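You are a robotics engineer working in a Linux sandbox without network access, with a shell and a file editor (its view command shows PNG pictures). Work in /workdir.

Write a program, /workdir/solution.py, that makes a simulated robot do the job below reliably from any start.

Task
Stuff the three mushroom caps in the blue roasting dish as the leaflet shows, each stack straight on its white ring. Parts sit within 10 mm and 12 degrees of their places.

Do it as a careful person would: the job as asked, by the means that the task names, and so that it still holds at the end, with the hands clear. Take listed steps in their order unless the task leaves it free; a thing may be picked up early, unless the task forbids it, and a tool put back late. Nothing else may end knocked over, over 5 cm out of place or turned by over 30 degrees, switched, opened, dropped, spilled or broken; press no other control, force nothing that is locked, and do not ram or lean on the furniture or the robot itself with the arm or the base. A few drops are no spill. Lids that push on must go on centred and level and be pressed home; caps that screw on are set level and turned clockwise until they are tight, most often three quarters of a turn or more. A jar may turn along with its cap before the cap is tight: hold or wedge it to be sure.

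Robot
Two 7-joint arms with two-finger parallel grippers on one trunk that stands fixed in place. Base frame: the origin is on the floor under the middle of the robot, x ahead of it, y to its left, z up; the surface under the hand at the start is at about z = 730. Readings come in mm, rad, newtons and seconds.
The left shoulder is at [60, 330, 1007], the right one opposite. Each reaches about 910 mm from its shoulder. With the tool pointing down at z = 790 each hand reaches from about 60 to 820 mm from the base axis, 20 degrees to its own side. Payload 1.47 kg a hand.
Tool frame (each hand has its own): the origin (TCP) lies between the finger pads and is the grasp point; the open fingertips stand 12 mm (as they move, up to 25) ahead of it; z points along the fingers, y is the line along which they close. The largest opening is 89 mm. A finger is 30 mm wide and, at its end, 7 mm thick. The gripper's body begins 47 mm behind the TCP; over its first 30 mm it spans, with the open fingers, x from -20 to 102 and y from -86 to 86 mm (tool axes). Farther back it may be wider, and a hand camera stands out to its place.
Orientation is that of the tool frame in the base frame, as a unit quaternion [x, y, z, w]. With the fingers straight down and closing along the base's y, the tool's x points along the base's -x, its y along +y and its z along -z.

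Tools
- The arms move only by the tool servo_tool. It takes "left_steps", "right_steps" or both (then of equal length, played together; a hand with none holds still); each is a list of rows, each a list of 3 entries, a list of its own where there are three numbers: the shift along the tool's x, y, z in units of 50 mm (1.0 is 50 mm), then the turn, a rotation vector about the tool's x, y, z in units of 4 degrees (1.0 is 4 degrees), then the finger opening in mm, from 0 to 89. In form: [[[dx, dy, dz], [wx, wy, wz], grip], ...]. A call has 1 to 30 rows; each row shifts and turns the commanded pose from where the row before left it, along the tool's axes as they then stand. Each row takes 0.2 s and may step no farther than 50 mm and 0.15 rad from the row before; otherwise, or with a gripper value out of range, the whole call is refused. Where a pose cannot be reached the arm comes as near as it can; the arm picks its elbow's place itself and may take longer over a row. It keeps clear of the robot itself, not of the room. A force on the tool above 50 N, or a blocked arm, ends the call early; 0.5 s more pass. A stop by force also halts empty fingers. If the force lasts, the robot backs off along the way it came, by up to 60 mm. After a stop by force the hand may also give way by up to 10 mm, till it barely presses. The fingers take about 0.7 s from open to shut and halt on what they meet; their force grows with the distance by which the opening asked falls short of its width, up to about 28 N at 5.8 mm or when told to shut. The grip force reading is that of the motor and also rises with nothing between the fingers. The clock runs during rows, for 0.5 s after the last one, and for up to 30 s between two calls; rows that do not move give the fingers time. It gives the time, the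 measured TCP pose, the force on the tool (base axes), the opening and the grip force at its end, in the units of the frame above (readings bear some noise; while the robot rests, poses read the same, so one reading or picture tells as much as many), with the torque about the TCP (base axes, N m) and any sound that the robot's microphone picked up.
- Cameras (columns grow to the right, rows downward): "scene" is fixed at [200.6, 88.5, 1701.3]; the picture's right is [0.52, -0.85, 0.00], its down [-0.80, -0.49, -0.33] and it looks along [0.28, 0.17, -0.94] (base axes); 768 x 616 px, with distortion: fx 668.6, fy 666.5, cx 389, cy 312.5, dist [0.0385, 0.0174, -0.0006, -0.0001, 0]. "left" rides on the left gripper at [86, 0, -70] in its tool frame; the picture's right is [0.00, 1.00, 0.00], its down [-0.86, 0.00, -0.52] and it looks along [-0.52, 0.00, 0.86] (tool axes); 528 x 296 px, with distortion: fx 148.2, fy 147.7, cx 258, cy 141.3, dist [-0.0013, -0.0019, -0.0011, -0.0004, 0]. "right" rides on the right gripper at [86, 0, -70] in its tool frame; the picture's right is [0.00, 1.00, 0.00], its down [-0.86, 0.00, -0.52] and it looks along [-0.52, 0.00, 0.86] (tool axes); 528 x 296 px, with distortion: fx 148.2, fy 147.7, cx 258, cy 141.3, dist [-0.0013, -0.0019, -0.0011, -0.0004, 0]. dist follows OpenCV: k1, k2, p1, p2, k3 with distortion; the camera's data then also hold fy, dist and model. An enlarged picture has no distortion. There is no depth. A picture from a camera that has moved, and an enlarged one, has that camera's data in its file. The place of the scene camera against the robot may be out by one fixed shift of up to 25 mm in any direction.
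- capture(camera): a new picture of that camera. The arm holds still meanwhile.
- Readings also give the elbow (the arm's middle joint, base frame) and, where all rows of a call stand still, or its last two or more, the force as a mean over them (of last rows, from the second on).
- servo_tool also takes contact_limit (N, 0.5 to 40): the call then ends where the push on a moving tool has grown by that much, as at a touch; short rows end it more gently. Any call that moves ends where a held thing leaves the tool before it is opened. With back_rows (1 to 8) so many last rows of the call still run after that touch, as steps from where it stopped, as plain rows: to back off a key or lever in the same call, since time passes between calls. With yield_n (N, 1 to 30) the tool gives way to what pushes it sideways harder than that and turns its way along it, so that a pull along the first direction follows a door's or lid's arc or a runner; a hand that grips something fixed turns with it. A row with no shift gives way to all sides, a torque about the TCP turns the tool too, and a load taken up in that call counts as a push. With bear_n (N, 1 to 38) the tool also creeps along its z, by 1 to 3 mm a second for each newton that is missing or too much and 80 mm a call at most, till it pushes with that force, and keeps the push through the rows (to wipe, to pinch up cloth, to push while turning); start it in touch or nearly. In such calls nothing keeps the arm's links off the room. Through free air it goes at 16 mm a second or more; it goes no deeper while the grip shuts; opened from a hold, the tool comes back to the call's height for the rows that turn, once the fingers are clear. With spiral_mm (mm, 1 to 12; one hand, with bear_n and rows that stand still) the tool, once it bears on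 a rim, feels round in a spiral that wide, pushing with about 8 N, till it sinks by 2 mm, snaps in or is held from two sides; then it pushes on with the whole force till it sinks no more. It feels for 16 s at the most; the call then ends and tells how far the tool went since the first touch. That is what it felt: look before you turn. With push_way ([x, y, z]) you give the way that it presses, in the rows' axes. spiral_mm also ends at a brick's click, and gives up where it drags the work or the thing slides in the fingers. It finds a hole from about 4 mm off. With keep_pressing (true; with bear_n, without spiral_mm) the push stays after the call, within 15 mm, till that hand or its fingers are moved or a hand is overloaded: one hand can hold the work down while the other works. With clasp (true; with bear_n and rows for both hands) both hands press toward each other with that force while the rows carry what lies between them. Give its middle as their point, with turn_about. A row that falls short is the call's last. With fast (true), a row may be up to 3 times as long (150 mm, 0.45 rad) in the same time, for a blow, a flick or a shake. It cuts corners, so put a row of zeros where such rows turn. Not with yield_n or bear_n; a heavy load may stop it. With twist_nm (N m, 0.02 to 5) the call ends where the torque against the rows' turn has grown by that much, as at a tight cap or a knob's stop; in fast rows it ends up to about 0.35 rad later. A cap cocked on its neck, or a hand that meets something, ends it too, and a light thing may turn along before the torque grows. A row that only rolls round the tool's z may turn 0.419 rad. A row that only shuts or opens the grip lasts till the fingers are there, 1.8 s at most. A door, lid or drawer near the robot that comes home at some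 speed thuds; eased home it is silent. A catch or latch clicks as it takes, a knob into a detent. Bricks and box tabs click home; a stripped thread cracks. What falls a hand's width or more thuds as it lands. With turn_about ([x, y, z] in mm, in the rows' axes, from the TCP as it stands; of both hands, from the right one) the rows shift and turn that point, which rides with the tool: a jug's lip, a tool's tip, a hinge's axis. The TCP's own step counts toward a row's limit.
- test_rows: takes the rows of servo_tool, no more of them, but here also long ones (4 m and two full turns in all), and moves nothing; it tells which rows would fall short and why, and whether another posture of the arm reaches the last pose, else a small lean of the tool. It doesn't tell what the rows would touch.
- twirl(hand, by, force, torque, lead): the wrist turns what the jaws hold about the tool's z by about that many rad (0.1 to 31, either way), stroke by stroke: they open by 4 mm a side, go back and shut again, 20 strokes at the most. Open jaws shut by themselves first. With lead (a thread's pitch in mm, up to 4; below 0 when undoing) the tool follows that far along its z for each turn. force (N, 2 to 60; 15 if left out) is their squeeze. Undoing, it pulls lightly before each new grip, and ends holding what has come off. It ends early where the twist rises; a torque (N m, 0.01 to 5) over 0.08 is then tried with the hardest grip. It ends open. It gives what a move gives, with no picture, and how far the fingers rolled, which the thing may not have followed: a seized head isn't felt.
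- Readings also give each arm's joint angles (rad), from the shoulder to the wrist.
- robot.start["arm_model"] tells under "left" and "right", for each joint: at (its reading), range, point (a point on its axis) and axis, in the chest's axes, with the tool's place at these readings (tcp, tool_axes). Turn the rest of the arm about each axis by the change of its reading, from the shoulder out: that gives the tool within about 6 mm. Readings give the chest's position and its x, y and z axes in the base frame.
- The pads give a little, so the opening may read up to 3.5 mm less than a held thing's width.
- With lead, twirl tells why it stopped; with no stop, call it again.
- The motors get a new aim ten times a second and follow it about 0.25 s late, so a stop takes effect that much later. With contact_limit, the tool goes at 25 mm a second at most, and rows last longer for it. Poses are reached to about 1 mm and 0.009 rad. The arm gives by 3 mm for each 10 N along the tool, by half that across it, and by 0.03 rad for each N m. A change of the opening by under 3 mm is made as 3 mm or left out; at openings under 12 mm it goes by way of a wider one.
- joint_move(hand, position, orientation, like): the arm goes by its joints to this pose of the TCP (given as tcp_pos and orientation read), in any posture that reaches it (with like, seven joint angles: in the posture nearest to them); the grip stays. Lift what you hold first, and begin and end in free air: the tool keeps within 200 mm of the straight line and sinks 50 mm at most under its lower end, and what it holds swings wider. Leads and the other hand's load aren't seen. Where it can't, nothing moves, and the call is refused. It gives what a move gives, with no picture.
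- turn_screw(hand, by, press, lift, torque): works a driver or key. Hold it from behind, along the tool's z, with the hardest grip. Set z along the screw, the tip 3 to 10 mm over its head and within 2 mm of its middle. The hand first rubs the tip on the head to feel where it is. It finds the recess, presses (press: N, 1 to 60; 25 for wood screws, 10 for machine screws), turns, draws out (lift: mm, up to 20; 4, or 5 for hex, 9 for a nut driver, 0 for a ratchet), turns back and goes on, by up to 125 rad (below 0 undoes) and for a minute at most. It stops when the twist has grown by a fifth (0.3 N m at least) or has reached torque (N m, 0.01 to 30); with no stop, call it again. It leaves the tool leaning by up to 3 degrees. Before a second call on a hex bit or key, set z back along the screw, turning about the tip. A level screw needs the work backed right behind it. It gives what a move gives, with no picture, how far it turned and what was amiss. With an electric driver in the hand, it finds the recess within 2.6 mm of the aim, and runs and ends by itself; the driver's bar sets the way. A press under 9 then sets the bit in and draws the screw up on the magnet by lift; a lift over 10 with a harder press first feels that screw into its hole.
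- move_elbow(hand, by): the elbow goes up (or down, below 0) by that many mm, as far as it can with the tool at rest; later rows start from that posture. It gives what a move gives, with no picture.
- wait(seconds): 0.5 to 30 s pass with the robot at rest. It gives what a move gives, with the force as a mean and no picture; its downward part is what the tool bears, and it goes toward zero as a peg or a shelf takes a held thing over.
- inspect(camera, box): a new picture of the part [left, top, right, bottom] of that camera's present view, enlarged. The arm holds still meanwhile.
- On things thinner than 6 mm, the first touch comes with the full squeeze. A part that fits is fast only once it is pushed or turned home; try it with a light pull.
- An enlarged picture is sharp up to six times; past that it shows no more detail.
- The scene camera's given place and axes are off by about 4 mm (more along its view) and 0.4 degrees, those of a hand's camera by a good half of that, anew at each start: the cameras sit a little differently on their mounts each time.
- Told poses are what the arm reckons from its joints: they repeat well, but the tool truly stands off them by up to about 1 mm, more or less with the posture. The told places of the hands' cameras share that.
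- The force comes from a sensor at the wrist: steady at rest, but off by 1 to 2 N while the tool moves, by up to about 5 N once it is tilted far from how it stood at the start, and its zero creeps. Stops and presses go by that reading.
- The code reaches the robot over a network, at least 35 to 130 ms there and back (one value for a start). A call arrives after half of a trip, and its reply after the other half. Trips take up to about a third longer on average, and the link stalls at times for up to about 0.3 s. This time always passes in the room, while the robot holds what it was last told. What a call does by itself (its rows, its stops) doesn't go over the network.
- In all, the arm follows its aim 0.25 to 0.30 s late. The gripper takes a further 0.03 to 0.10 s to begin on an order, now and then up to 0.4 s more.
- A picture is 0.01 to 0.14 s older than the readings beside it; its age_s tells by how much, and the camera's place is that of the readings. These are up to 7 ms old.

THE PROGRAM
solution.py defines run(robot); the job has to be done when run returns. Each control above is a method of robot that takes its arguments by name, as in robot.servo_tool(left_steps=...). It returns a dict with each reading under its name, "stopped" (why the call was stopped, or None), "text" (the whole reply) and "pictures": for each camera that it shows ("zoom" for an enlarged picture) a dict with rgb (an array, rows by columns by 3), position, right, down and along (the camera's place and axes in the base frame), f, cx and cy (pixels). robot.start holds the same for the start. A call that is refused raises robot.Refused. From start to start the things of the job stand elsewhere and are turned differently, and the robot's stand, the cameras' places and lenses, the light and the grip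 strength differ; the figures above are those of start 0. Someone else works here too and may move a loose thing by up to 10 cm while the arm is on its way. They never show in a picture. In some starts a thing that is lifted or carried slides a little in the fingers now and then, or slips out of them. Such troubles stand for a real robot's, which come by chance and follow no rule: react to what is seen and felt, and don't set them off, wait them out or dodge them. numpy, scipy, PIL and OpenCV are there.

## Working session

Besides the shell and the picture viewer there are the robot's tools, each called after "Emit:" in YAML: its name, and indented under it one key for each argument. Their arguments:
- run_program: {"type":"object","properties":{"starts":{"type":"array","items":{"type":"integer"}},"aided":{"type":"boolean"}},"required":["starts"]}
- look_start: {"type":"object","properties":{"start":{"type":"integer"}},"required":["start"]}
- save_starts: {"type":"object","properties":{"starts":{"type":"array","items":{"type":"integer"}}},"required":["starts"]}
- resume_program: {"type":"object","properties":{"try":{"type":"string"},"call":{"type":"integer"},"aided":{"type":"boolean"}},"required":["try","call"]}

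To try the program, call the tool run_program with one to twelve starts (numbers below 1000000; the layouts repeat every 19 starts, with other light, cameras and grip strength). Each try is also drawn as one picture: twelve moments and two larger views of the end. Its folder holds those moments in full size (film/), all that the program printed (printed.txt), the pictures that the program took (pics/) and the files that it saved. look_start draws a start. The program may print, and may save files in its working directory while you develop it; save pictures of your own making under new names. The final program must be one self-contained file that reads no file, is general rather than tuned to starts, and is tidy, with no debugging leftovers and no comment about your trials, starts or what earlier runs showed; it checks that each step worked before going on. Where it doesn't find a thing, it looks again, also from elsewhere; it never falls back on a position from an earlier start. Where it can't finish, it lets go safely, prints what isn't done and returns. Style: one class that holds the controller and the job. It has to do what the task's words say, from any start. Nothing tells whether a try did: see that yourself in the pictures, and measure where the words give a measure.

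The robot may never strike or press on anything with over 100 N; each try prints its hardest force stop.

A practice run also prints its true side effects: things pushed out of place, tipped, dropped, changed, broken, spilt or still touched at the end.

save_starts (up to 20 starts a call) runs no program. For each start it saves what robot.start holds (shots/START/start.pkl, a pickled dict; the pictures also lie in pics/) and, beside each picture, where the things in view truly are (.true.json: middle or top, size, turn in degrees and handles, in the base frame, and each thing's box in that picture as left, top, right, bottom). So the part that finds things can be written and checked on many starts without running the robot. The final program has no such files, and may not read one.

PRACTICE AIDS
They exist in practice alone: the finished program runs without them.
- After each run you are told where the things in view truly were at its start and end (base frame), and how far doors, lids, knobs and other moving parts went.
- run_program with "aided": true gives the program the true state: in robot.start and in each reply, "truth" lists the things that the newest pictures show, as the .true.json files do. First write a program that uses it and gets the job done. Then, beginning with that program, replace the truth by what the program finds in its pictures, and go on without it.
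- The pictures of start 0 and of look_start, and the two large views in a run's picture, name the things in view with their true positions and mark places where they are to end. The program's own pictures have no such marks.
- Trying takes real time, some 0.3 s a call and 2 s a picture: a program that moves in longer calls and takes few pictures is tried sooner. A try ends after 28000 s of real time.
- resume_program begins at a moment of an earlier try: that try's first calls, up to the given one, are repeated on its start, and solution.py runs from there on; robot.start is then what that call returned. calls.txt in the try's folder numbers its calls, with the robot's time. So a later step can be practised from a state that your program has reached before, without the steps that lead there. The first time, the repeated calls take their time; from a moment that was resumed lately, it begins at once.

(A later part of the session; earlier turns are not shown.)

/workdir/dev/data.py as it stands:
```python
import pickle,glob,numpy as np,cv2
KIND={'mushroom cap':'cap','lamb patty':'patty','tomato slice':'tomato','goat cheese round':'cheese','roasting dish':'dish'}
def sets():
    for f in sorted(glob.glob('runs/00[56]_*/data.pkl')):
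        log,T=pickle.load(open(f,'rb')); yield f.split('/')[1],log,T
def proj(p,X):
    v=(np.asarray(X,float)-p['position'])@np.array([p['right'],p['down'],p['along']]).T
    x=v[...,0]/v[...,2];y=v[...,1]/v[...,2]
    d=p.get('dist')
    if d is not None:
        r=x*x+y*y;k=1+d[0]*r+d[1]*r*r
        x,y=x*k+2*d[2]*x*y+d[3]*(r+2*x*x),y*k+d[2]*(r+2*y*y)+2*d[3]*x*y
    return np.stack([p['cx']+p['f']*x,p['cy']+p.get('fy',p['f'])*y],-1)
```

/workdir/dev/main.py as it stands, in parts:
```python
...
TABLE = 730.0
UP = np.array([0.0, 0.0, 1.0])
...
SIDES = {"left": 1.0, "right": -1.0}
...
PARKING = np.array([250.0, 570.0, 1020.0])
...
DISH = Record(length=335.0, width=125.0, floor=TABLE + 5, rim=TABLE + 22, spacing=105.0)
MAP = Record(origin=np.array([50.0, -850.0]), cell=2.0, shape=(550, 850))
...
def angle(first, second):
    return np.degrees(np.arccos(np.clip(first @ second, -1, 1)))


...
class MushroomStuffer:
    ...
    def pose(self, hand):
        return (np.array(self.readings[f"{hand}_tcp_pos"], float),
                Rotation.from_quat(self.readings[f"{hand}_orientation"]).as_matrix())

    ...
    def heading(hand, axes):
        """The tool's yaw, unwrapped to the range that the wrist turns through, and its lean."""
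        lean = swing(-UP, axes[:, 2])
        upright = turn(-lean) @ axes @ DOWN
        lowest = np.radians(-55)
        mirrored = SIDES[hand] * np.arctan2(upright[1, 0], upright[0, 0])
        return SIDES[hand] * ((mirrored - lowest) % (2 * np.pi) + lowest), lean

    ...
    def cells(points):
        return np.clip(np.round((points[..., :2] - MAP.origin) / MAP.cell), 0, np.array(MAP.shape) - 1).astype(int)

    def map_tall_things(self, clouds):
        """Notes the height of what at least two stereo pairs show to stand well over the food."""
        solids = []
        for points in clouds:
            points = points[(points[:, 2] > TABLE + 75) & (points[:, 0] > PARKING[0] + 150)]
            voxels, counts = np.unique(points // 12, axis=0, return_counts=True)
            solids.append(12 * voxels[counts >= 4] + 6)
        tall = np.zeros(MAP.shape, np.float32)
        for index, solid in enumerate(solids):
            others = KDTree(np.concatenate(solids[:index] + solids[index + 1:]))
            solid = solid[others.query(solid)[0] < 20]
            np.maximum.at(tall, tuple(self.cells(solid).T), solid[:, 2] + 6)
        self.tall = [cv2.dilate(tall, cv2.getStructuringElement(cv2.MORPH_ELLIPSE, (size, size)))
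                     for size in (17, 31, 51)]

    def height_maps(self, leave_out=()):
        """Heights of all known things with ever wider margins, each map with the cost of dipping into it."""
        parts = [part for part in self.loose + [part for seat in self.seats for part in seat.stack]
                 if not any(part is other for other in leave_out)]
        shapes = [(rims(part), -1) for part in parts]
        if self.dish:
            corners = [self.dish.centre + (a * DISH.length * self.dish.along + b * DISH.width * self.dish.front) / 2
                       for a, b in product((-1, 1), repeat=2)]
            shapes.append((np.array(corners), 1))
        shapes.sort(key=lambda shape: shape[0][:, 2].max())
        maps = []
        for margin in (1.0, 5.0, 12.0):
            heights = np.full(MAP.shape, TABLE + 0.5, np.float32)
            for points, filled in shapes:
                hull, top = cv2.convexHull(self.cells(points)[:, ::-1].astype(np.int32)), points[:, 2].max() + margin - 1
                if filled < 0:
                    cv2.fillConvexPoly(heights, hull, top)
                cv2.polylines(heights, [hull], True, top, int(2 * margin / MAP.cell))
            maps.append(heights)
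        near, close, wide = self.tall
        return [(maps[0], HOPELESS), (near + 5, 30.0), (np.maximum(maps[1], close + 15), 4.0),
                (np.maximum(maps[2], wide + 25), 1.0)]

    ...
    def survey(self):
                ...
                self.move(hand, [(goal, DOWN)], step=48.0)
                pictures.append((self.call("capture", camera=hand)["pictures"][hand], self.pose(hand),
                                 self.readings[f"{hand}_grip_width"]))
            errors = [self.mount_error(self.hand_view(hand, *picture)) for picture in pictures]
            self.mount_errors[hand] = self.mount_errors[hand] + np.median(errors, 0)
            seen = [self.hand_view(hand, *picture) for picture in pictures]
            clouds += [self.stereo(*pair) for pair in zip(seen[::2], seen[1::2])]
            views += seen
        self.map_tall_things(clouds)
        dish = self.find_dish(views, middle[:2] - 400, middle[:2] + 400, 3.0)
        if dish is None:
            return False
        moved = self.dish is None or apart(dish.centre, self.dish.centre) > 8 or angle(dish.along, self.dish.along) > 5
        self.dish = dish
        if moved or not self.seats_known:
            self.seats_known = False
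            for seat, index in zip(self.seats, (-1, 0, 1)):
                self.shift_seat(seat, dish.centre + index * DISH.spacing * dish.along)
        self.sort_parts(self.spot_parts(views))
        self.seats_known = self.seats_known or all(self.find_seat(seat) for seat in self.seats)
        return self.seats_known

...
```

View /tmp/a.png

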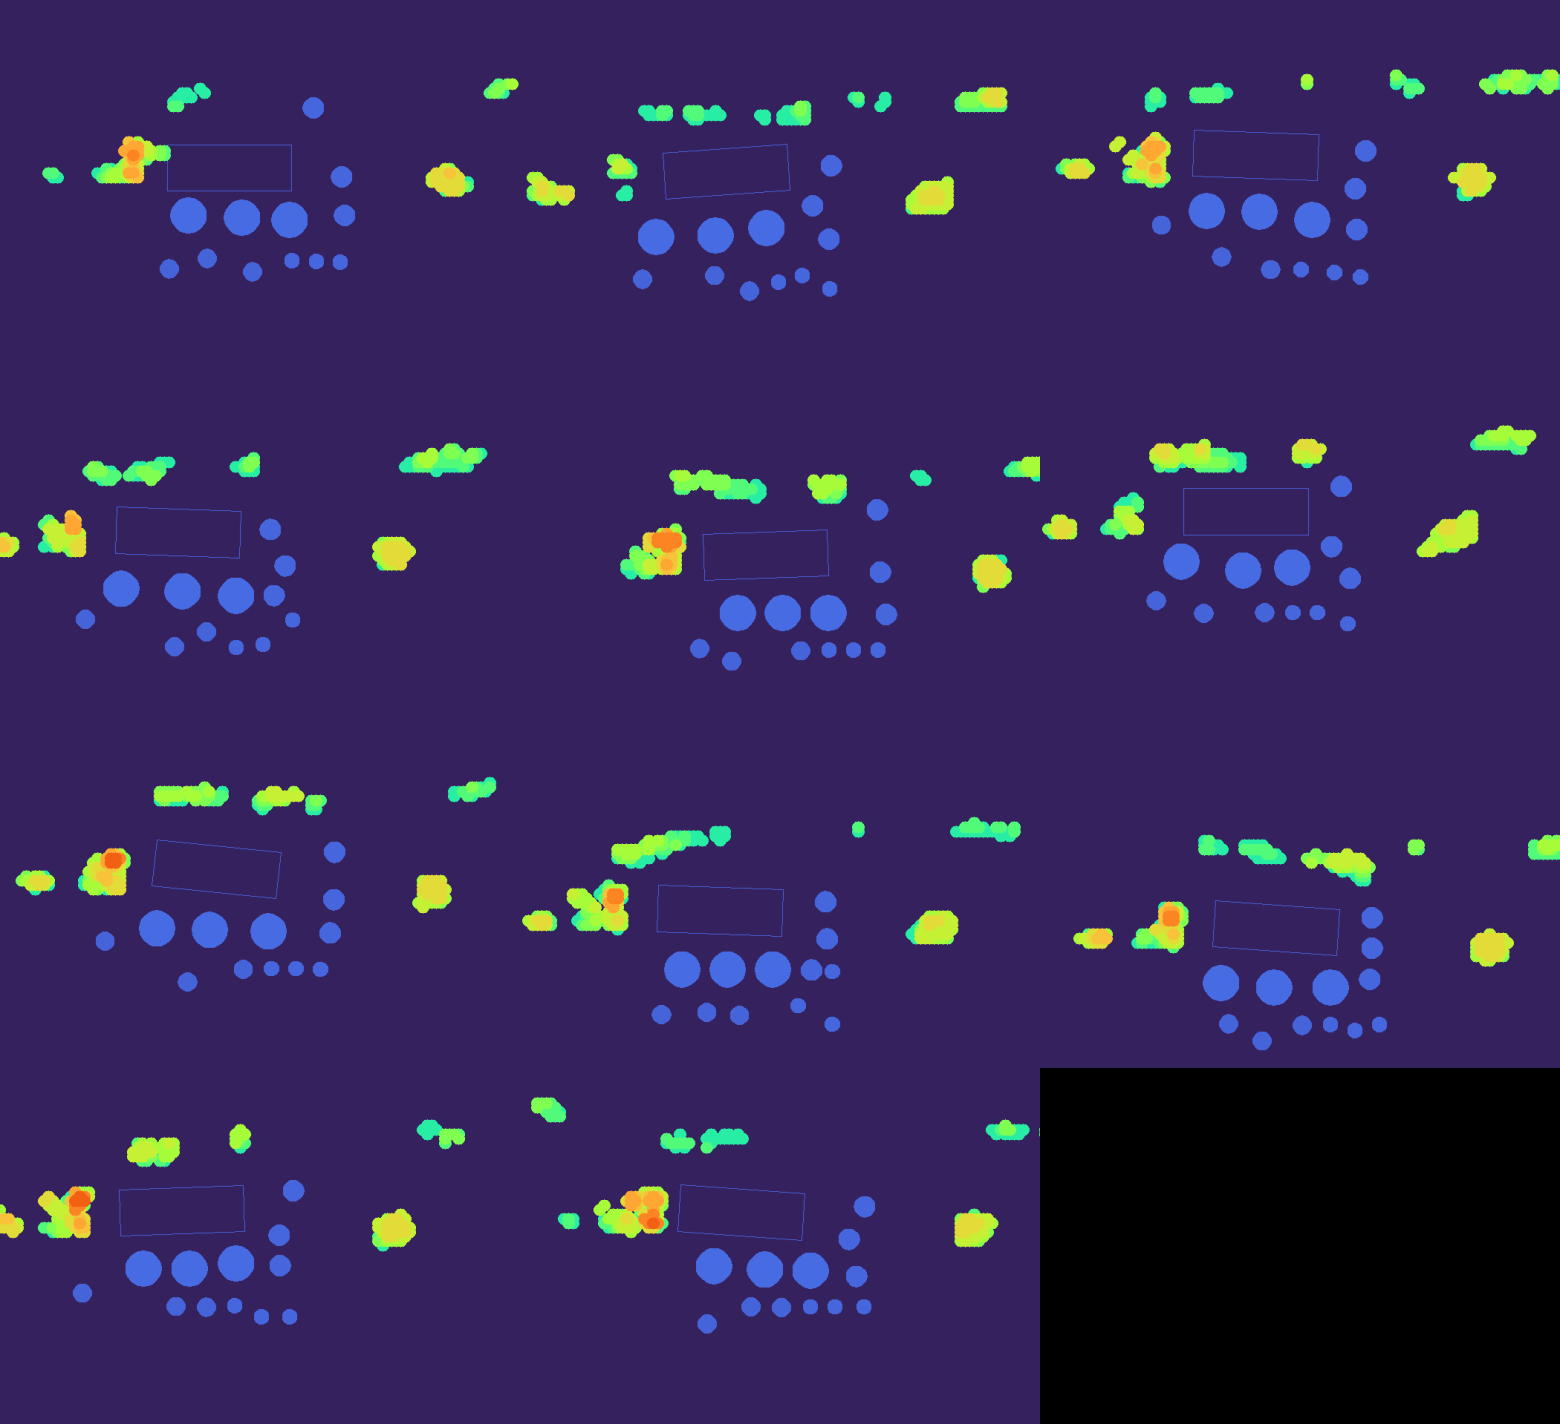

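```bash
cd /workdir; python3 - <<'E'
s=open('dev/main.py').read()
old=s[s.index('    def map_tall_things'):s.index('    def height_maps')]
new='''    def map_tall_things(self, clouds):
        """Notes the height of what stands well over the food; stray points and the parked arms are left out."""
        solids = []
        for points in clouds:
            points = points[(points[:, 2] > TABLE + 75) & (points[:, 0] > PARKING[0] + 150)]
            voxels, counts = np.unique(points // 12, axis=0, return_counts=True)
            solids.append(12 * voxels[counts >= 5] + 6)
        solid = np.concatenate(solids)
        solid = solid[KDTree(solid).query_ball_point(solid, 30, return_length=True) >= 8]
        offsets = solid - self.dish.centre
        solid = solid[(abs(offsets @ self.dish.along) > DISH.length / 2 + 20)
                      | (offsets @ self.dish.front < -DISH.width / 2 - 10)]
        tall = np.zeros(MAP.shape, np.float32)
        np.maximum.at(tall, tuple(self.cells(solid).T), solid[:, 2] + 6)
        self.tall = [cv2.dilate(tall, cv2.getStructuringElement(cv2.MORPH_ELLIPSE, (size, size)))
                     for size in (17, 31, 51)]

'''
s=s.replace(old,new)
s=s.replace('''        self.map_tall_things(clouds)
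        dish =''','''        dish =''').replace('''        self.dish = dish
        if moved''','''        self.dish = dish
        self.map_tall_things(clouds)
        if moved''')
open('dev/main.py','w').write(s)
E
python3 dev/t7.py >/dev/null; python3 -c "
import cv2;i=cv2.imread('/tmp/a.png');cv2.imwrite('/tmp/a.png',cv2.resize(i,None,fx=.65,fy=.65,interpolation=cv2.INTER_AREA))"
```

```text
(no output)
```

View /tmp/a.png

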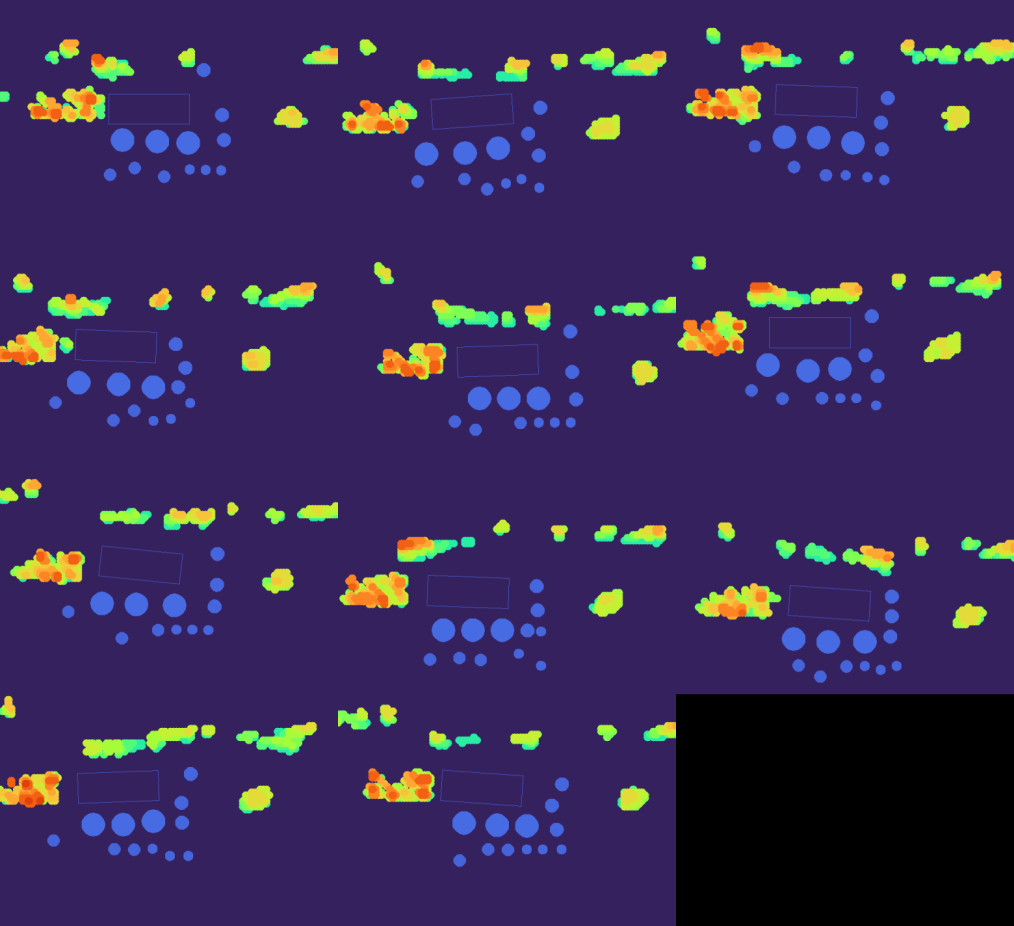

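```bash
cd /workdir; cat > dev/wrap.py <<'E'


# ======================= dev wrapper =======================
import pickle, time, traceback, sys
NAMES = {'cap': 'mushroom cap', 'patty': 'lamb patty', 'tomato': 'tomato slice', 'cheese': 'goat cheese round', 'ring': 'roasting dish'}
np.set_printoptions(precision=1, suppress=True, linewidth=200)
class Dev(MushroomStuffer):
    def __init__(s, robot):
        s.f = open('log.txt', 'w'); s.g = open('moves.txt', 'w'); s.n = 0; s.fits = []; s.depth = 0; s.picn = 0
        super().__init__(robot)
    def log(s, *a):
        print('%4d %6.1f' % (s.n, s.readings['time']), '  ' * s.depth + ' '.join(str(x) for x in a), file=s.f, flush=True)
    def call(s, control, **k):
        r = super().call(control, **k); s.n += 1
        h = k.get('camera') or k.get('hand') or ('left' if 'left_steps' in k else 'right' if 'right_steps' in k else s.hand)
        if h not in SIDES: h = 'left'
        rd = s.readings; p, R = s.pose(h)
        print(s.n, rd['time'], control, h, len(k.get(h + '_steps', [])), p, 'yaw %.0f lean %.0f' % (np.degrees(s.heading(h, R)[0]), np.degrees(np.linalg.norm(s.heading(h, R)[1]))), 'F', rd[h + '_wrist_force'], 'w', s.opening[h], rd[h + '_grip_width'], rd[h + '_gripper_force'], 'elb', rd[h + '_elbow'], r.get('stopped') or '', [x for x in r if 'sound' in x and r[x]] and r.get('sound', ''), file=s.g, flush=True)
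        if r.get('stopped'): s.log('STOP', h, r['stopped'][:110], p)
        for key in r:
            if 'sound' in key and r[key]: s.log('SOUND', r[key])
        return r
    def reachable(s, hand, corners):
        ok = super().reachable(hand, corners); s.n += 1
        if not ok: s.log('unreachable', hand, [c[0] for c in corners], s.last_test[:230] if hasattr(s, 'last_test') else '')
        return ok
    def move(s, hand, corners, step=40.0, **o):
        ok = super().move(hand, corners, step, **o)
        if not ok and not s.readings['stopped']: s.log('SHORT', hand, corners[-1][0], s.pose(hand)[0])
        return ok
    def true(s, kind, centre):
        T = [t for t in s.readings.get('truth') or [] if t['name'] == NAMES[kind]]
        if not T: return None
        if kind == 'ring':
            t = T[0]; a = np.radians(t['yaw']); T = [dict(centre=np.r_[np.array(t['centre'][:2]) + i * 105 * np.array([np.cos(a), np.sin(a)]), 737], tilt=0) for i in (-1, 0, 1)]
        return min(T, key=lambda t: np.linalg.norm(np.array(t['centre']) - centre))
    def fit(s, kind, views, centre, normal=UP, spread=(6, 6, 6, .25, .25), prior=None, **k):
        r = super().fit(kind, views, centre, normal, spread, prior, **k)
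        t = s.true(kind, r.centre); who = sys._getframe(1).f_code.co_name
        s.log('fit', who, kind, len(views), 'q %.2f' % r.quality, r.centre, 'tilt %.0f' % angle(r.normal, UP), 'from guess', r.centre - centre, ('err %s tt %s' % (r.centre - t['centre'], t['tilt'])) if t else '', getattr(r, 'note', ''))
        s.fits.append(dict(n=s.n, who=who, kind=kind, centre=centre, normal=normal, spread=spread, result=r, truth=s.readings.get('truth'), views=[{k: (v if k != 'clear' else np.packbits(v > .5)) for k, v in vars(w).items() if k not in ('tone', 'rgb')} | dict(jpg=cv2.imencode('.png', w.rgb)[1]) for w in views]))
        return r
def traced(name, show):
    def method(s, *a, **k):
        t = time.process_time(); s.log('>', name, show(s, *a)); s.depth += 1
        try: r = getattr(MushroomStuffer, name)(s, *a, **k)
        finally: s.depth -= 1
        s.log('<', name, r if isinstance(r, (bool, np.bool_, float)) or r is None else 'ok' if not hasattr(r, 'hand') else (r.hand, 'cost %.1f' % r.cost, r.hold.centre, r.hold.normal, 'yaw %.0f' % np.degrees(s.heading(r.hand, r.pose[1])[0])), 'cpu %.1f' % (time.process_time() - t),
              [(p.kind, p.centre.round().tolist(), round(float(getattr(p, 'score', 0)), 2)) for p in s.loose] if name == 'survey' else '')
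        return r
    setattr(Dev, name, method)
traced('survey', lambda s: '')
traced('stack_one', lambda s, p, seat: f'{p.kind} {p.centre} -> {seat.centre}')
traced('pick', lambda s, p, seat: '')
traced('deliver', lambda s, *a: '')
traced('put_back', lambda s, *a: '')
traced('check_stack', lambda s, *a: '')
_settle = MushroomStuffer.settle_jaws
def settle(s, hand):
    r = _settle(s, hand); s.log('jaws', s.opening[hand], s.readings[hand + '_grip_width'], 'force %.2f' % r); return r
Dev.settle_jaws = settle
class Spy:
    def __init__(s, robot): s._r = robot; s.job = None
    def __getattr__(s, k): return getattr(s._r, k)
    def test_rows(s, **k):
        r = s._r.test_rows(**k); s.job.last_test = r['text']; print('test', r['text'][:150], file=s.job.g); return r
def run(robot):
    spy = Spy(robot); job = Dev(spy); spy.job = job
    try: job.run()
    except Exception: job.log(traceback.format_exc()); print(traceback.format_exc()[-600:])
    job.log('END', job.mount_errors)
    pickle.dump(job.fits, open('fits.pkl', 'wb'))
E
cat > dev/mk.sh <<'E'
#!/bin/bash
cd /workdir; cat dev/main.py dev/wrap.py > solution.py; python3 -c "import ast;ast.parse(open('solution.py').read())"
E
chmod +x dev/mk.sh; dev/mk.sh
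```

```text
(no output)
```

Emit:
run_program:
  starts: [0,1]
  aided: true

```text
start 0: the program ran to its end; ended at 711 s after 663 calls; force stops 1, the hardest at 79 N; side effects: grill rack was pushed out of place; picture: runs/017_start0/film.png
truly, at the start (base frame, mm): roasting dish middle [638.0, 213.0, 741.0], turned -93.0 degrees; mushroom cap middle [485.0, 366.0, 745.0], turned 91.0 degrees; lamb patty middle [464.0, -48.0, 747.0], turned 89.0 degrees; tomato slice middle [404.0, 467.0, 736.0], turned -14.0 degrees; goat cheese round middle [324.0, 52.0, 746.0], turned -164.0 degrees; mushroom cap middle [479.0, 202.0, 745.0], turned 126.0 degrees; lamb patty middle [547.0, -80.0, 747.0], turned 8.0 degrees; tomato slice middle [326.0, 220.0, 745.0], turned 149.0 degrees; goat cheese round middle [332.0, -21.0, 748.0], turned -52.0 degrees; mushroom cap middle [469.0, 58.0, 745.0], turned -175.0 degrees; lamb patty middle [644.0, -41.0, 747.0], turned -46.0 degrees; tomato slice middle [367.0, 134.0, 746.0], turned 140.0 degrees; goat cheese round middle [399.0, -100.0, 748.0], turned 163.0 degrees; lamb skewer middle [594.0, 487.0, 829.0], turned 90.0 degrees; topping board middle [367.0, 115.0, 735.0], turned -90.0 degrees; lamb skewer middle [658.0, 487.0, 829.0], turned 137.0 degrees
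truly, at the end (base frame, mm): roasting dish middle [638.0, 213.0, 741.0], turned -93.0 degrees; mushroom cap middle [649.0, 322.0, 751.0], turned 126.0 degrees; lamb patty middle [645.0, 215.0, 759.0], turned 130.0 degrees; tomato slice middle [404.0, 467.0, 736.0], turned -14.0 degrees; goat cheese round middle [324.0, 52.0, 746.0], turned -164.0 degrees; mushroom cap middle [637.0, 108.0, 751.0], turned -115.0 degrees; lamb patty middle [638.0, 106.0, 759.0], turned 58.0 degrees; tomato slice middle [326.0, 220.0, 745.0], turned 149.0 degrees; goat cheese round middle [332.0, -21.0, 748.0], turned -52.0 degrees; mushroom cap middle [644.0, 215.0, 751.0], turned 166.0 degrees; lamb patty middle [649.0, 322.0, 759.0], turned 74.0 degrees; tomato slice middle [367.0, 134.0, 746.0], turned 140.0 degrees; goat cheese round middle [399.0, -100.0, 748.0], turned 163.0 degrees; lamb skewer middle [488.0, 640.0, 829.0], turned 85.0 degrees; lamb skewer middle [494.0, 695.0, 829.0], turned 177.0 degrees; lamb skewer middle [549.0, 625.0, 829.0], turned -155.0 degrees
Not done: stack 1 lacks its tomato, cheese.
Not done: stack 2 lacks its tomato, cheese.
Not done: stack 3 lacks its patty, tomato, cheese.

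start 1: the program ran to its end; ended at 953 s after 830 calls; force stops 9, the hardest at 80 N; side effects: grill skewer0 broken; grill skewer2 broken; grill skewer3 broken; grill base was pushed out of place; grill rack was pushed out of place; picture: runs/017_start1/film.png
truly, at the start (base frame, mm): roasting dish middle [695.0, 112.0, 741.0], turned -93.0 degrees; mushroom cap middle [544.0, 244.0, 745.0], turned 97.0 degrees; lamb patty middle [493.0, -162.0, 747.0], turned -76.0 degrees; tomato slice middle [417.0, 200.0, 746.0], turned 90.0 degrees; goat cheese round middle [383.0, -17.0, 748.0], turned 108.0 degrees; mushroom cap middle [543.0, 103.0, 745.0], turned 161.0 degrees; lamb patty middle [606.0, -156.0, 747.0], turned 164.0 degrees; tomato slice middle [385.0, 68.0, 746.0], turned 63.0 degrees; goat cheese round middle [373.0, -106.0, 746.0], turned -119.0 degrees; mushroom cap middle [520.0, -39.0, 745.0], turned -170.0 degrees; lamb patty middle [708.0, -188.0, 747.0], turned 39.0 degrees; tomato slice middle [506.0, 368.0, 736.0], turned 176.0 degrees; goat cheese round middle [364.0, -177.0, 743.0], turned -76.0 degrees; lamb skewer middle [644.0, 387.0, 829.0], turned 90.0 degrees; topping board middle [417.0, 15.0, 735.0], turned -90.0 degrees; lamb skewer middle [708.0, 388.0, 829.0], turned 137.0 degrees
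truly, at the end (base frame, mm): roasting dish middle [695.0, 112.0, 741.0], turned -93.0 degrees; mushroom cap middle [703.0, 218.0, 750.0], turned 127.0 degrees; lamb patty middle [705.0, 219.0, 758.0], turned 6.0 degrees; tomato slice middle [417.0, 200.0, 746.0], turned 90.0 degrees; goat cheese round middle [383.0, -17.0, 748.0], turned 108.0 degrees; mushroom cap middle [700.0, 115.0, 751.0], turned 142.0 degrees; lamb patty middle [694.0, 6.0, 778.0], turned 73.0 degrees; tomato slice middle [385.0, 68.0, 746.0], turned 63.0 degrees; goat cheese round middle [373.0, -106.0, 746.0], turned -119.0 degrees; mushroom cap middle [691.0, 10.0, 751.0], turned -148.0 degrees; lamb patty middle [697.0, 4.0, 759.0], turned 7.0 degrees; tomato slice middle [506.0, 368.0, 736.0], turned 176.0 degrees; goat cheese round middle [364.0, -177.0, 743.0], turned -76.0 degrees; mixing wheel middle [442.0, -475.0, 754.0], turned 90.0 degrees; lamb skewer middle [561.0, 537.0, 828.0], turned 72.0 degrees; spout cap middle [442.0, -390.0, 748.0], turned 90.0 degrees
Not done: stack 1 lacks its patty, tomato, cheese.
Not done: stack 2 lacks its patty, tomato, cheese.
Not done: stack 3 lacks its tomato, cheese.
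```

```bash
cd /workdir; cut -c1-210 runs/017_start0/log.txt | head -150
```

```text
   0    0.0 > survey 
  39   48.8   fit locate ring 3 q 0.72 [632.5 107.2 736.8] tilt 0 from guess [ 2.2  0.1 -0.2] err [ 0.  -0.9 -0.2] tt 0 
  48   54.4   fit locate ring 3 q 0.69 [637.5 213.1 737.1] tilt 0 from guess [3.5 1.1 0.1] err [-0.5  0.1  0.1] tt 0 
  57   62.1   fit locate ring 3 q 0.69 [642.3 318.6 736.8] tilt 0 from guess [ 4.6  1.7 -0.2] err [-1.2  0.7 -0.2] tt 0 
  57   62.1 < survey True cpu 9.0 [('tomato', [364.0, 134.0, 748.0], 1.0), ('tomato', [324.0, 218.0, 748.0], 0.99), ('patty', [544.0, -84.0, 746.0], 0.93), ('patty', [640.0, -44.0, 746.0], 0.89), ('cheese', [33
  57   62.1 > stack_one cap [476.  198.  741.7] -> [632.5 107.2 736.8]
  66   67.8   fit locate cap 3 q 0.72 [478.4 201.1 745.9] tilt 1 from guess [2.4 3.1 4.2] err [-0.6 -0.9  0.9] tt 0 
  66   67.8   > pick 
  70   70.9     fit pick cap 1 q 0.74 [478.5 201.1 745.9] tilt 1 from guess [0.1 0.  0. ] err [-0.5 -0.9  0.9] tt 0 
  77   81.0     jaws 9 11.5 force 10.50
  78   82.3     STOP left stopped in row 5 (left hand): the held thing left the tool; the commanded pose is now the measured one [451.1 235.2 797.2]
  80   83.8     fit check_hold cap 1 q 0.25 [483.9 205.2 782.1] tilt 14 from guess [ 4.6  4.5 -5.2] err [ 7.9  0.2 37.1] tt 0 
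  80   83.8     > put_back 
  83   88.6       STOP left stopped in row 14 (left hand): the force on the tool changed by as much as was asked; the commanded pose now l [450.5 235.4 777.9]
  87   93.4     < put_back None cpu 0.0 
  87   93.4   < pick None cpu 0.3 
  87   93.4 < stack_one True cpu 0.7 
  87   93.4 > stack_one cap [482.  362.  741.7] -> [637.5 213.1 737.1]
  97   99.8   fit locate cap 3 q 0.76 [485.  365.5 746.5] tilt 0 from guess [3.  3.5 4.8] err [-0.  -0.5  1.5] tt 0 
  97   99.8   > pick 
 101  104.7     fit pick cap 1 q 0.78 [485.  365.2 746.5] tilt 0 from guess [ 0.  -0.2  0. ] err [-0.  -0.8  1.5] tt 0 
 108  114.4     jaws 9 10.7 force 10.45
 110  116.4     fit check_hold cap 1 q 0.74 [478.5 361.9 779.7] tilt 3 from guess [-6.1 -3.7 -8.7] err [-6.5 -2.1 -6.3] tt 0 
 110  116.4   < pick ('left', 'cost 0.0', array([  0. , -43.5,  28.6]), array([-0., -0., -1.]), 'yaw 210') cpu 0.4 
 110  116.4   > deliver 
 112  118.5     STOP left stopped in row 7 (left hand): the held thing left the tool; the commanded pose is now the measured one [529.7 243.7 832.4]
 113  118.5     fit check_hold cap 1 q 0.31 [517.8 286.1 789.4] tilt 6 from guess [12.4  5.7 -5.8] err [ 13.8 -22.9  44.4] tt 0 
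 114  118.5     fit check_hold cap 1 q 0.42 [525.  289.5 795. ] tilt 9 from guess [19.7  9.1 -0.2] err [ 21.  -19.5  50. ] tt 0 
 114  118.5   < deliver False cpu 0.3 
 114  118.5 < stack_one False cpu 1.1 
 114  118.5 > survey 
 141  151.5 < survey True cpu 7.4 [('tomato', [366.0, 132.0, 748.0], 1.0), ('tomato', [324.0, 218.0, 748.0], 0.98), ('tomato', [400.0, 456.0, 748.0], 0.92), ('cheese', [332.0, -22.0, 747.0], 0.86), ('cheese', [
 141  151.5 > stack_one cap [476.  198.  741.7] -> [632.5 107.2 736.8]
 150  164.5   fit locate cap 3 q 0.76 [478.  201.2 746.1] tilt 1 from guess [2.  3.2 4.4] err [-1.  -0.8  1.1] tt 0 
 150  164.5   > pick 
 154  167.9     fit pick cap 1 q 0.79 [477.8 201.  746.1] tilt 1 from guess [-0.2 -0.2  0. ] err [-1.2 -1.   1.1] tt 0 
 161  178.1     jaws 9 11.1 force 10.92
 163  180.1     fit check_hold cap 1 q 0.76 [481.1 205.1 783.5] tilt 4 from guess [ 2.4  3.6 -5.7] err [ 1.1  3.1 -4.5] tt 0 
 163  180.1   < pick ('left', 'cost 0.0', array([ 0. , 43.5, 28.6]), array([-0., -0., -1.]), 'yaw 60') cpu 0.3 
 163  180.1   > deliver 
 166  184.5     fit dish_in_place ring 1 q 0.62 [632.8 107.6 737. ] tilt 0 from guess [0.3 0.4 0. ] err [ 0.3 -0.5  0. ] tt 0 
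 167  184.5     fit check_hold cap 1 q 0.74 [520.5 111.3 798.7] tilt 5 from guess [-2.4  0.2  0. ] err [-5.5 -0.7 -4.3] tt 1 
 174  195.9   < deliver True cpu 0.2 
 174  195.9   > check_stack 
 184  201.4     fit locate cap 3 q 0.74 [636.5 107.7 751.6] tilt 2 from guess [4.  0.5 1.1] err [-0.5 -0.3  0.6] tt 1 
 184  201.4   < check_stack True cpu 0.3 
 184  201.4 < stack_one True cpu 1.3 
 184  201.4 > stack_one cap [466.   56.  741.7] -> [637.5 213.1 737.1]
 193  206.1   fit locate cap 3 q 0.73 [468.1  57.5 746.1] tilt 0 from guess [2.1 1.5 4.4] err [-0.9 -0.5  1.1] tt 0 
 193  206.1   > pick 
 197  208.9     fit pick cap 1 q 0.75 [468.1  57.4 746.1] tilt 0 from guess [ 0.  -0.1  0. ] err [-0.9 -0.6  1.1] tt 0 
 204  218.4     jaws 9 11.1 force 9.40
 206  220.4     fit check_hold cap 1 q 0.73 [462.5  57.8 780.8] tilt 4 from guess [-5.5 -0.2 -7.2] err [-6.5 -1.2 -6.2] tt 0 
 206  220.4   < pick ('left', 'cost 0.0', array([ 0. , 43.5, 28.6]), array([-0., -0., -1.]), 'yaw 180') cpu 0.2 
 206  220.4   > deliver 
 209  222.9     fit dish_in_place cap 1 q 0.57 [637.1 109.  750.5] tilt 0 from guess [0.6 1.4 0. ] err [ 0.1  1.  -0.5] tt 1 
 210  222.9     fit check_hold cap 1 q 0.74 [526.9 216.3 797.5] tilt 5 from guess [ 0.  -0.  -1.2] err [-7.1 -0.7 -7.5] tt 0 
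 217  234.6   < deliver True cpu 0.2 
 217  234.6   > check_stack 
 227  241.3     fit locate cap 3 q 0.73 [642.8 214.7 751.3] tilt 2 from guess [5.3 1.7 0.8] err [-1.2 -0.3  0.3] tt 2 
 227  241.3   < check_stack True cpu 0.3 
 227  241.3 < stack_one True cpu 1.0 
 227  241.3 > stack_one cap [500.  306.  741.7] -> [642.3 318.6 736.8]
 236  246.3   fit locate cap 3 q 0.73 [503.5 308.  746.2] tilt 0 from guess [3.5 2.  4.5] err [-0.5 -1.   1.2] tt 0 
 236  246.3   > pick 
 240  249.2     fit pick cap 1 q 0.78 [503.7 307.6 746.2] tilt 0 from guess [ 0.2 -0.4 -0. ] err [-0.3 -1.4  1.2] tt 0 
 247  258.8     jaws 9 11.1 force 9.43
 249  261.0     fit check_hold cap 1 q 0.67 [495.2 307.4 781.3] tilt 4 from guess [-7.7 -0.6 -6.9] err [-6.8  0.4 -6.7] tt 1 
 249  261.0   < pick ('left', 'cost 0.0', array([  0. , -43.5,  28.6]), array([-0., -0., -1.]), 'yaw 180') cpu 0.3 
 249  261.0   > deliver 
 252  263.2     fit dish_in_place cap 1 q 0.40 [637.1 109.  750.5] tilt 0 from guess [0.7 1.3 0. ] err [ 0.1  1.  -0.5] tt 1 
 253  263.2     fit check_hold cap 1 q 0.73 [533.2 322.7 799.3] tilt 5 from guess [-0.   0.3  1.1] err [-5.8 -4.3 -5.7] tt 1 
 260  275.8   < deliver True cpu 0.2 
 260  275.8   > check_stack 
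 270  283.3     fit locate cap 3 q 0.77 [647.5 320.7 751.6] tilt 2 from guess [5.3 2.1 1.1] err [-0.5 -0.3  0.6] tt 2 
 270  283.3   < check_stack True cpu 0.4 
 270  283.3 < stack_one True cpu 1.2 
 270  283.3 > stack_one patty [544.  -84.  745.7] -> [636.5 107.7 751.6]
 271  283.3   unreachable left [array([535.4, 314.6, 837.8]), array([555.6,   7.3, 833.5]), array([555.6,   7.3, 833.5]), array([ 494.1, -161.8,  833.5]), array([524.9, -77.2, 833.5])] left hand would fall shor
 272  283.3   unreachable left [array([535.4, 314.6, 843.5]), array([555.6,   7.3, 843.5]), array([555.6,   7.3, 833.5]), array([ 494.1, -161.8,  833.5]), array([524.9, -77.2, 833.5])] left hand would fall shor
 273  283.3   unreachable left [array([535.4, 314.6, 853.5]), array([555.6,   7.3, 853.5]), array([555.6,   7.3, 833.5]), array([ 494.1, -161.8,  833.5]), array([524.9, -77.2, 833.5])] left hand would fall shor
 274  283.3   unreachable left [array([535.4, 314.6, 837.8]), array([586.2,  -2.2, 833.5]), array([586.2,  -2.2, 833.5]), array([ 470.5, -140. ,  833.5]), array([528.3, -71.1, 833.5])] left hand would fall shor
 275  283.3   unreachable left [array([535.4, 314.6, 843.5]), array([586.2,  -2.2, 843.5]), array([586.2,  -2.2, 833.5]), array([ 470.5, -140. ,  833.5]), array([528.3, -71.1, 833.5])] left hand would fall shor
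 276  283.3   unreachable left [array([535.4, 314.6, 853.5]), array([586.2,  -2.2, 853.5]), array([586.2,  -2.2, 833.5]), array([ 470.5, -140. ,  833.5]), array([528.3, -71.1, 833.5])] left hand would fall shor
 285  291.8   fit locate patty 3 q 0.60 [545.4 -80.7 746.8] tilt 2 from guess [1.4 3.3 1.1] err [-1.6 -0.7 -0.2] tt 0 
 285  291.8   > pick 
 286  291.8     unreachable left [array([ 455.9, -111.1,  834. ]), array([547.5, -79.6, 806.6]), array([547.5, -79.6, 806.6]), array([546. , -80.4, 764.6])] left hand would fall short: row 1, 2, 3 (row 1: joint
 287  291.8     unreachable left [array([ 455.9, -111.1,  834. ]), array([547.5, -79.6, 816.6]), array([547.5, -79.6, 806.6]), array([546. , -80.4, 764.6])] left hand would fall short: row 1, 2, 3, 4, 5 (row 1:
 288  291.8     unreachable left [array([ 455.9, -111.1,  834. ]), array([547.5, -79.6, 826.6]), array([547.5, -79.6, 806.6]), array([546. , -80.4, 764.6])] left hand would fall short: row 1, 2, 3, 4, 5 (row 1:
 289  291.8     unreachable left [array([ 455.9, -111.1,  834. ]), array([547.4, -78.6, 808.8]), array([547.4, -78.6, 808.8]), array([546. , -79.5, 766.9])] left hand would fall short: row 1, 2, 3 (row 1: joint
 290  291.8     unreachable left [array([ 455.9, -111.1,  834. ]), array([547.4, -78.6, 818.8]), array([547.4, -78.6, 808.8]), array([546. , -79.5, 766.9])] left hand would fall short: row 1, 2, 3, 4, 5 (row 1:
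 291  291.8     unreachable left [array([ 455.9, -111.1,  834. ]), array([547.4, -78.6, 828.8]), array([547.4, -78.6, 808.8]), array([546. , -79.5, 766.9])] left hand would fall short: row 1, 2, 3, 4, 5 (row 1:
 295  297.1     fit pick patty 1 q 0.58 [546.  -80.3 746.8] tilt 2 from guess [0.6 0.4 0. ] err [-1.  -0.3 -0.2] tt 0 
 302  306.8     jaws 56 55.9 force 0.70
 304  309.0     fit check_hold patty 1 q 0.65 [545.4 -79.4 786.7] tilt 7 from guess [-1.6  0.7 -1.7] err [-2.6  0.6 -3.3] tt 0 
 304  309.0   < pick ('left', 'cost 1.4', array([-4.4,  0. , 19.7]), array([ 0.2,  0. , -1. ]), 'yaw 121') cpu 0.4 
 304  309.0   > deliver 
 307  311.9     fit dish_in_place cap 1 q 0.75 [636.4 108.1 750.5] tilt 0 from guess [-0.1  0.5  0. ] err [-0.6  0.1 -0.5] tt 1 
 308  311.9     fit check_hold patty 1 q 0.72 [526.7 111.8 792.6] tilt 3 from guess [-0.1  0.1 -0.8] err [-1.3 -0.2 -3.4] tt 7 
 315  322.1   < deliver True cpu 0.2 
 315  322.1   > check_stack 
 325  329.3     fit locate patty 3 q 0.61 [636.5 105.4 759.5] tilt 7 from guess [-0.  -2.2  1. ] err [-1.5 -0.6  0.5] tt 1 
 325  329.3   < check_stack True cpu 0.3 
 325  329.3 < stack_one True cpu 1.4 
 325  329.3 > stack_one patty [462.  -50.  745.7] -> [642.8 214.7 751.3]
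 326  329.3   unreachable left [array([615.2,  17.4, 845.9]), array([441.7,  39.8, 833.5]), array([441.7,  39.8, 833.5]), array([ 441.7, -140.2,  833.5]), array([441.7, -50.2, 833.5])] left hand would fall shor
 327  329.3   unreachable left [array([615.2,  17.4, 845.9]), array([441.7,  39.8, 843.5]), array([441.7,  39.8, 833.5]), array([ 441.7, -140.2,  833.5]), array([441.7, -50.2, 833.5])] left hand would fall shor
 328  329.3   unreachable left [array([615.2,  17.4, 853.5]), array([441.7,  39.8, 853.5]), array([441.7,  39.8, 833.5]), array([ 441.7, -140.2,  833.5]), array([441.7, -50.2, 833.5])] left hand would fall shor
 329  329.3   unreachable left [array([615.2,  17.4, 845.9]), array([473.6,  41.3, 833.5]), array([473.6,  41.3, 833.5]), array([ 412.1, -127.8,  833.5]), array([442.9, -43.2, 833.5])] left hand would fall shor
 330  329.3   unreachable left [array([615.2,  17.4, 845.9]), array([473.6,  41.3, 843.5]), array([473.6,  41.3, 833.5]), array([ 412.1, -127.8,  833.5]), array([442.9, -43.2, 833.5])] left hand would fall shor
 331  329.3   unreachable left [array([615.2,  17.4, 853.5]), array([473.6,  41.3, 853.5]), array([473.6,  41.3, 833.5]), array([ 412.1, -127.8,  833.5]), array([442.9, -43.2, 833.5])] left hand would fall shor
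 332  329.3   unreachable left [array([615.2,  17.4, 845.9]), array([412.2,  27.4, 833.5]), array([412.2,  27.4, 833.5]), array([ 473.8, -141.7,  833.5]), array([443. , -57.1, 833.5])] left hand would fall shor
 333  329.3   unreachable left [array([615.2,  17.4, 845.9]), array([412.2,  27.4, 843.5]), array([412.2,  27.4, 833.5]), array([ 473.8, -141.7,  833.5]), array([443. , -57.1, 833.5])] left hand would fall shor
 334  329.3   unreachable left [array([615.2,  17.4, 853.5]), array([412.2,  27.4, 853.5]), array([412.2,  27.4, 833.5]), array([ 473.8, -141.7,  833.5]), array([443. , -57.1, 833.5])] left hand would fall shor
 343  336.7   fit locate patty 3 q 0.55 [462.9 -47.7 747.4] tilt 3 from guess [0.9 2.3 1.8] err [-1.1  0.3  0.4] tt 0 
 343  336.7   > pick 
 347  339.6     fit pick patty 1 q 0.55 [462.8 -47.8 747.4] tilt 3 from guess [-0.1 -0.1  0. ] err [-1.2  0.2  0.4] tt 0 
 354  349.1     jaws 56 56.2 force 0.53
 356  351.3     fit check_hold patty 1 q 0.74 [460.8 -47.6 788.9] tilt 1 from guess [-1.1 -0.4 -0.6] err [-2.2  0.4 -1.1] tt 0 
 356  351.3   < pick ('left', 'cost 0.0', array([-0. ,  0. , 17.8]), array([ 0.,  0., -1.]), 'yaw 140') cpu 0.4 
 356  351.3   > deliver 
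 359  354.9     fit dish_in_place cap 1 q 0.51 [636.2 108.6 750.5] tilt 0 from guess [-0.3  1.   0. ] err [-0.8  0.6 -0.5] tt 1 
 360  354.9     fit check_hold patty 1 q 0.74 [531.1 220.  792. ] tilt 6 from guess [-0.9  0.5 -0.5] err [-1.9 -1.  -2. ] tt 3 
 367  365.2   < deliver True cpu 0.2 
 367  365.2   > check_stack 
 377  371.6     fit locate patty 3 q 0.61 [643.6 215.  759.6] tilt 9 from guess [0.7 0.3 1.1] err [-1.4  0.   0.6] tt 2 
 377  371.6   < check_stack True cpu 0.3 
 377  371.6 < stack_one True cpu 1.4 
 377  371.6 > stack_one patty [640.  -44.  745.7] -> [647.5 320.7 751.6]
 389  385.9   fit locate patty 3 q 0.64 [645.3 -41.8 748. ] tilt 3 from guess [5.3 2.2 2.3] err [ 0.3 -0.8  1. ] tt 0 
 389  385.9   > pick 
 396  399.7     fit pick patty 1 q 0.55 [643.3 -41.3 748. ] tilt 3 from guess [-2.   0.5  0. ] err [-1.7 -0.3  1. ] tt 0 
 403  409.3     jaws 56 56.2 force 0.42
 405  411.6     fit check_hold patty 1 q 0.38 [643.  -49.8 790.7] tilt 7 from guess [ 0.3 -5.7  0.8] err [-2.  -9.8 43.7] tt 0 
 405  411.6     > put_back 
 412  420.7     < put_back None cpu 0.0 
 412  420.7   < pick None cpu 0.5 
 412  420.7 < stack_one True cpu 0.8 
 412  420.7 > stack_one patty [645.3 -41.8 748. ] -> [647.5 320.7 751.6]
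 424  435.5   fit locate patty 3 q 0.61 [646.2 -41.1 749. ] tilt 2 from guess [0.9 0.7 1. ] err [ 1.2 -1.1  2. ] tt 0 
 424  435.5   > pick 
 431  449.1     fit pick patty 1 q 0.53 [644.1 -41.4 749. ] tilt 2 from guess [-2.1 -0.3  0. ] err [-0.9 -1.4  2. ] tt 0 
 438  458.6     jaws 55 55.5 force 1.05
 440  460.9     fit check_hold patty 1 q 0.75 [643.4 -40.5 787.3] tilt 5 from guess [-0.8  2.5 -3.3] err [-0.6  1.5 -1.7] tt 0 
 440  460.9   < pick ('left', 'cost 1.8', array([-0. ,  0. , 17.8]), array([ 0.,  0., -1.]), 'yaw 90') cpu 0.5 
 440  460.9   > deliver 
 445  467.2     fit dish_in_place cap 1 q 0.37 [634.   98.7 750.5] tilt 0 from guess [-2.4 -9.   0. ] err [-3.  -9.3 -0.5] tt 1 
 445  467.2     fit dish_in_place cap 1 q 0.46 [643.9 215.5 750.5] tilt 0 from guess [1.1 0.7 0. ] err [-0.1  0.5 -0.5] tt 2 
 446  467.2     fit check_hold patty 1 q 0.73 [538.  323.4 788. ] tilt 4 from guess [-0.2  0.2  0.4] err [-2.  -1.6 -2. ] tt 2 
 453  477.4   < deliver True cpu 0.3 
```

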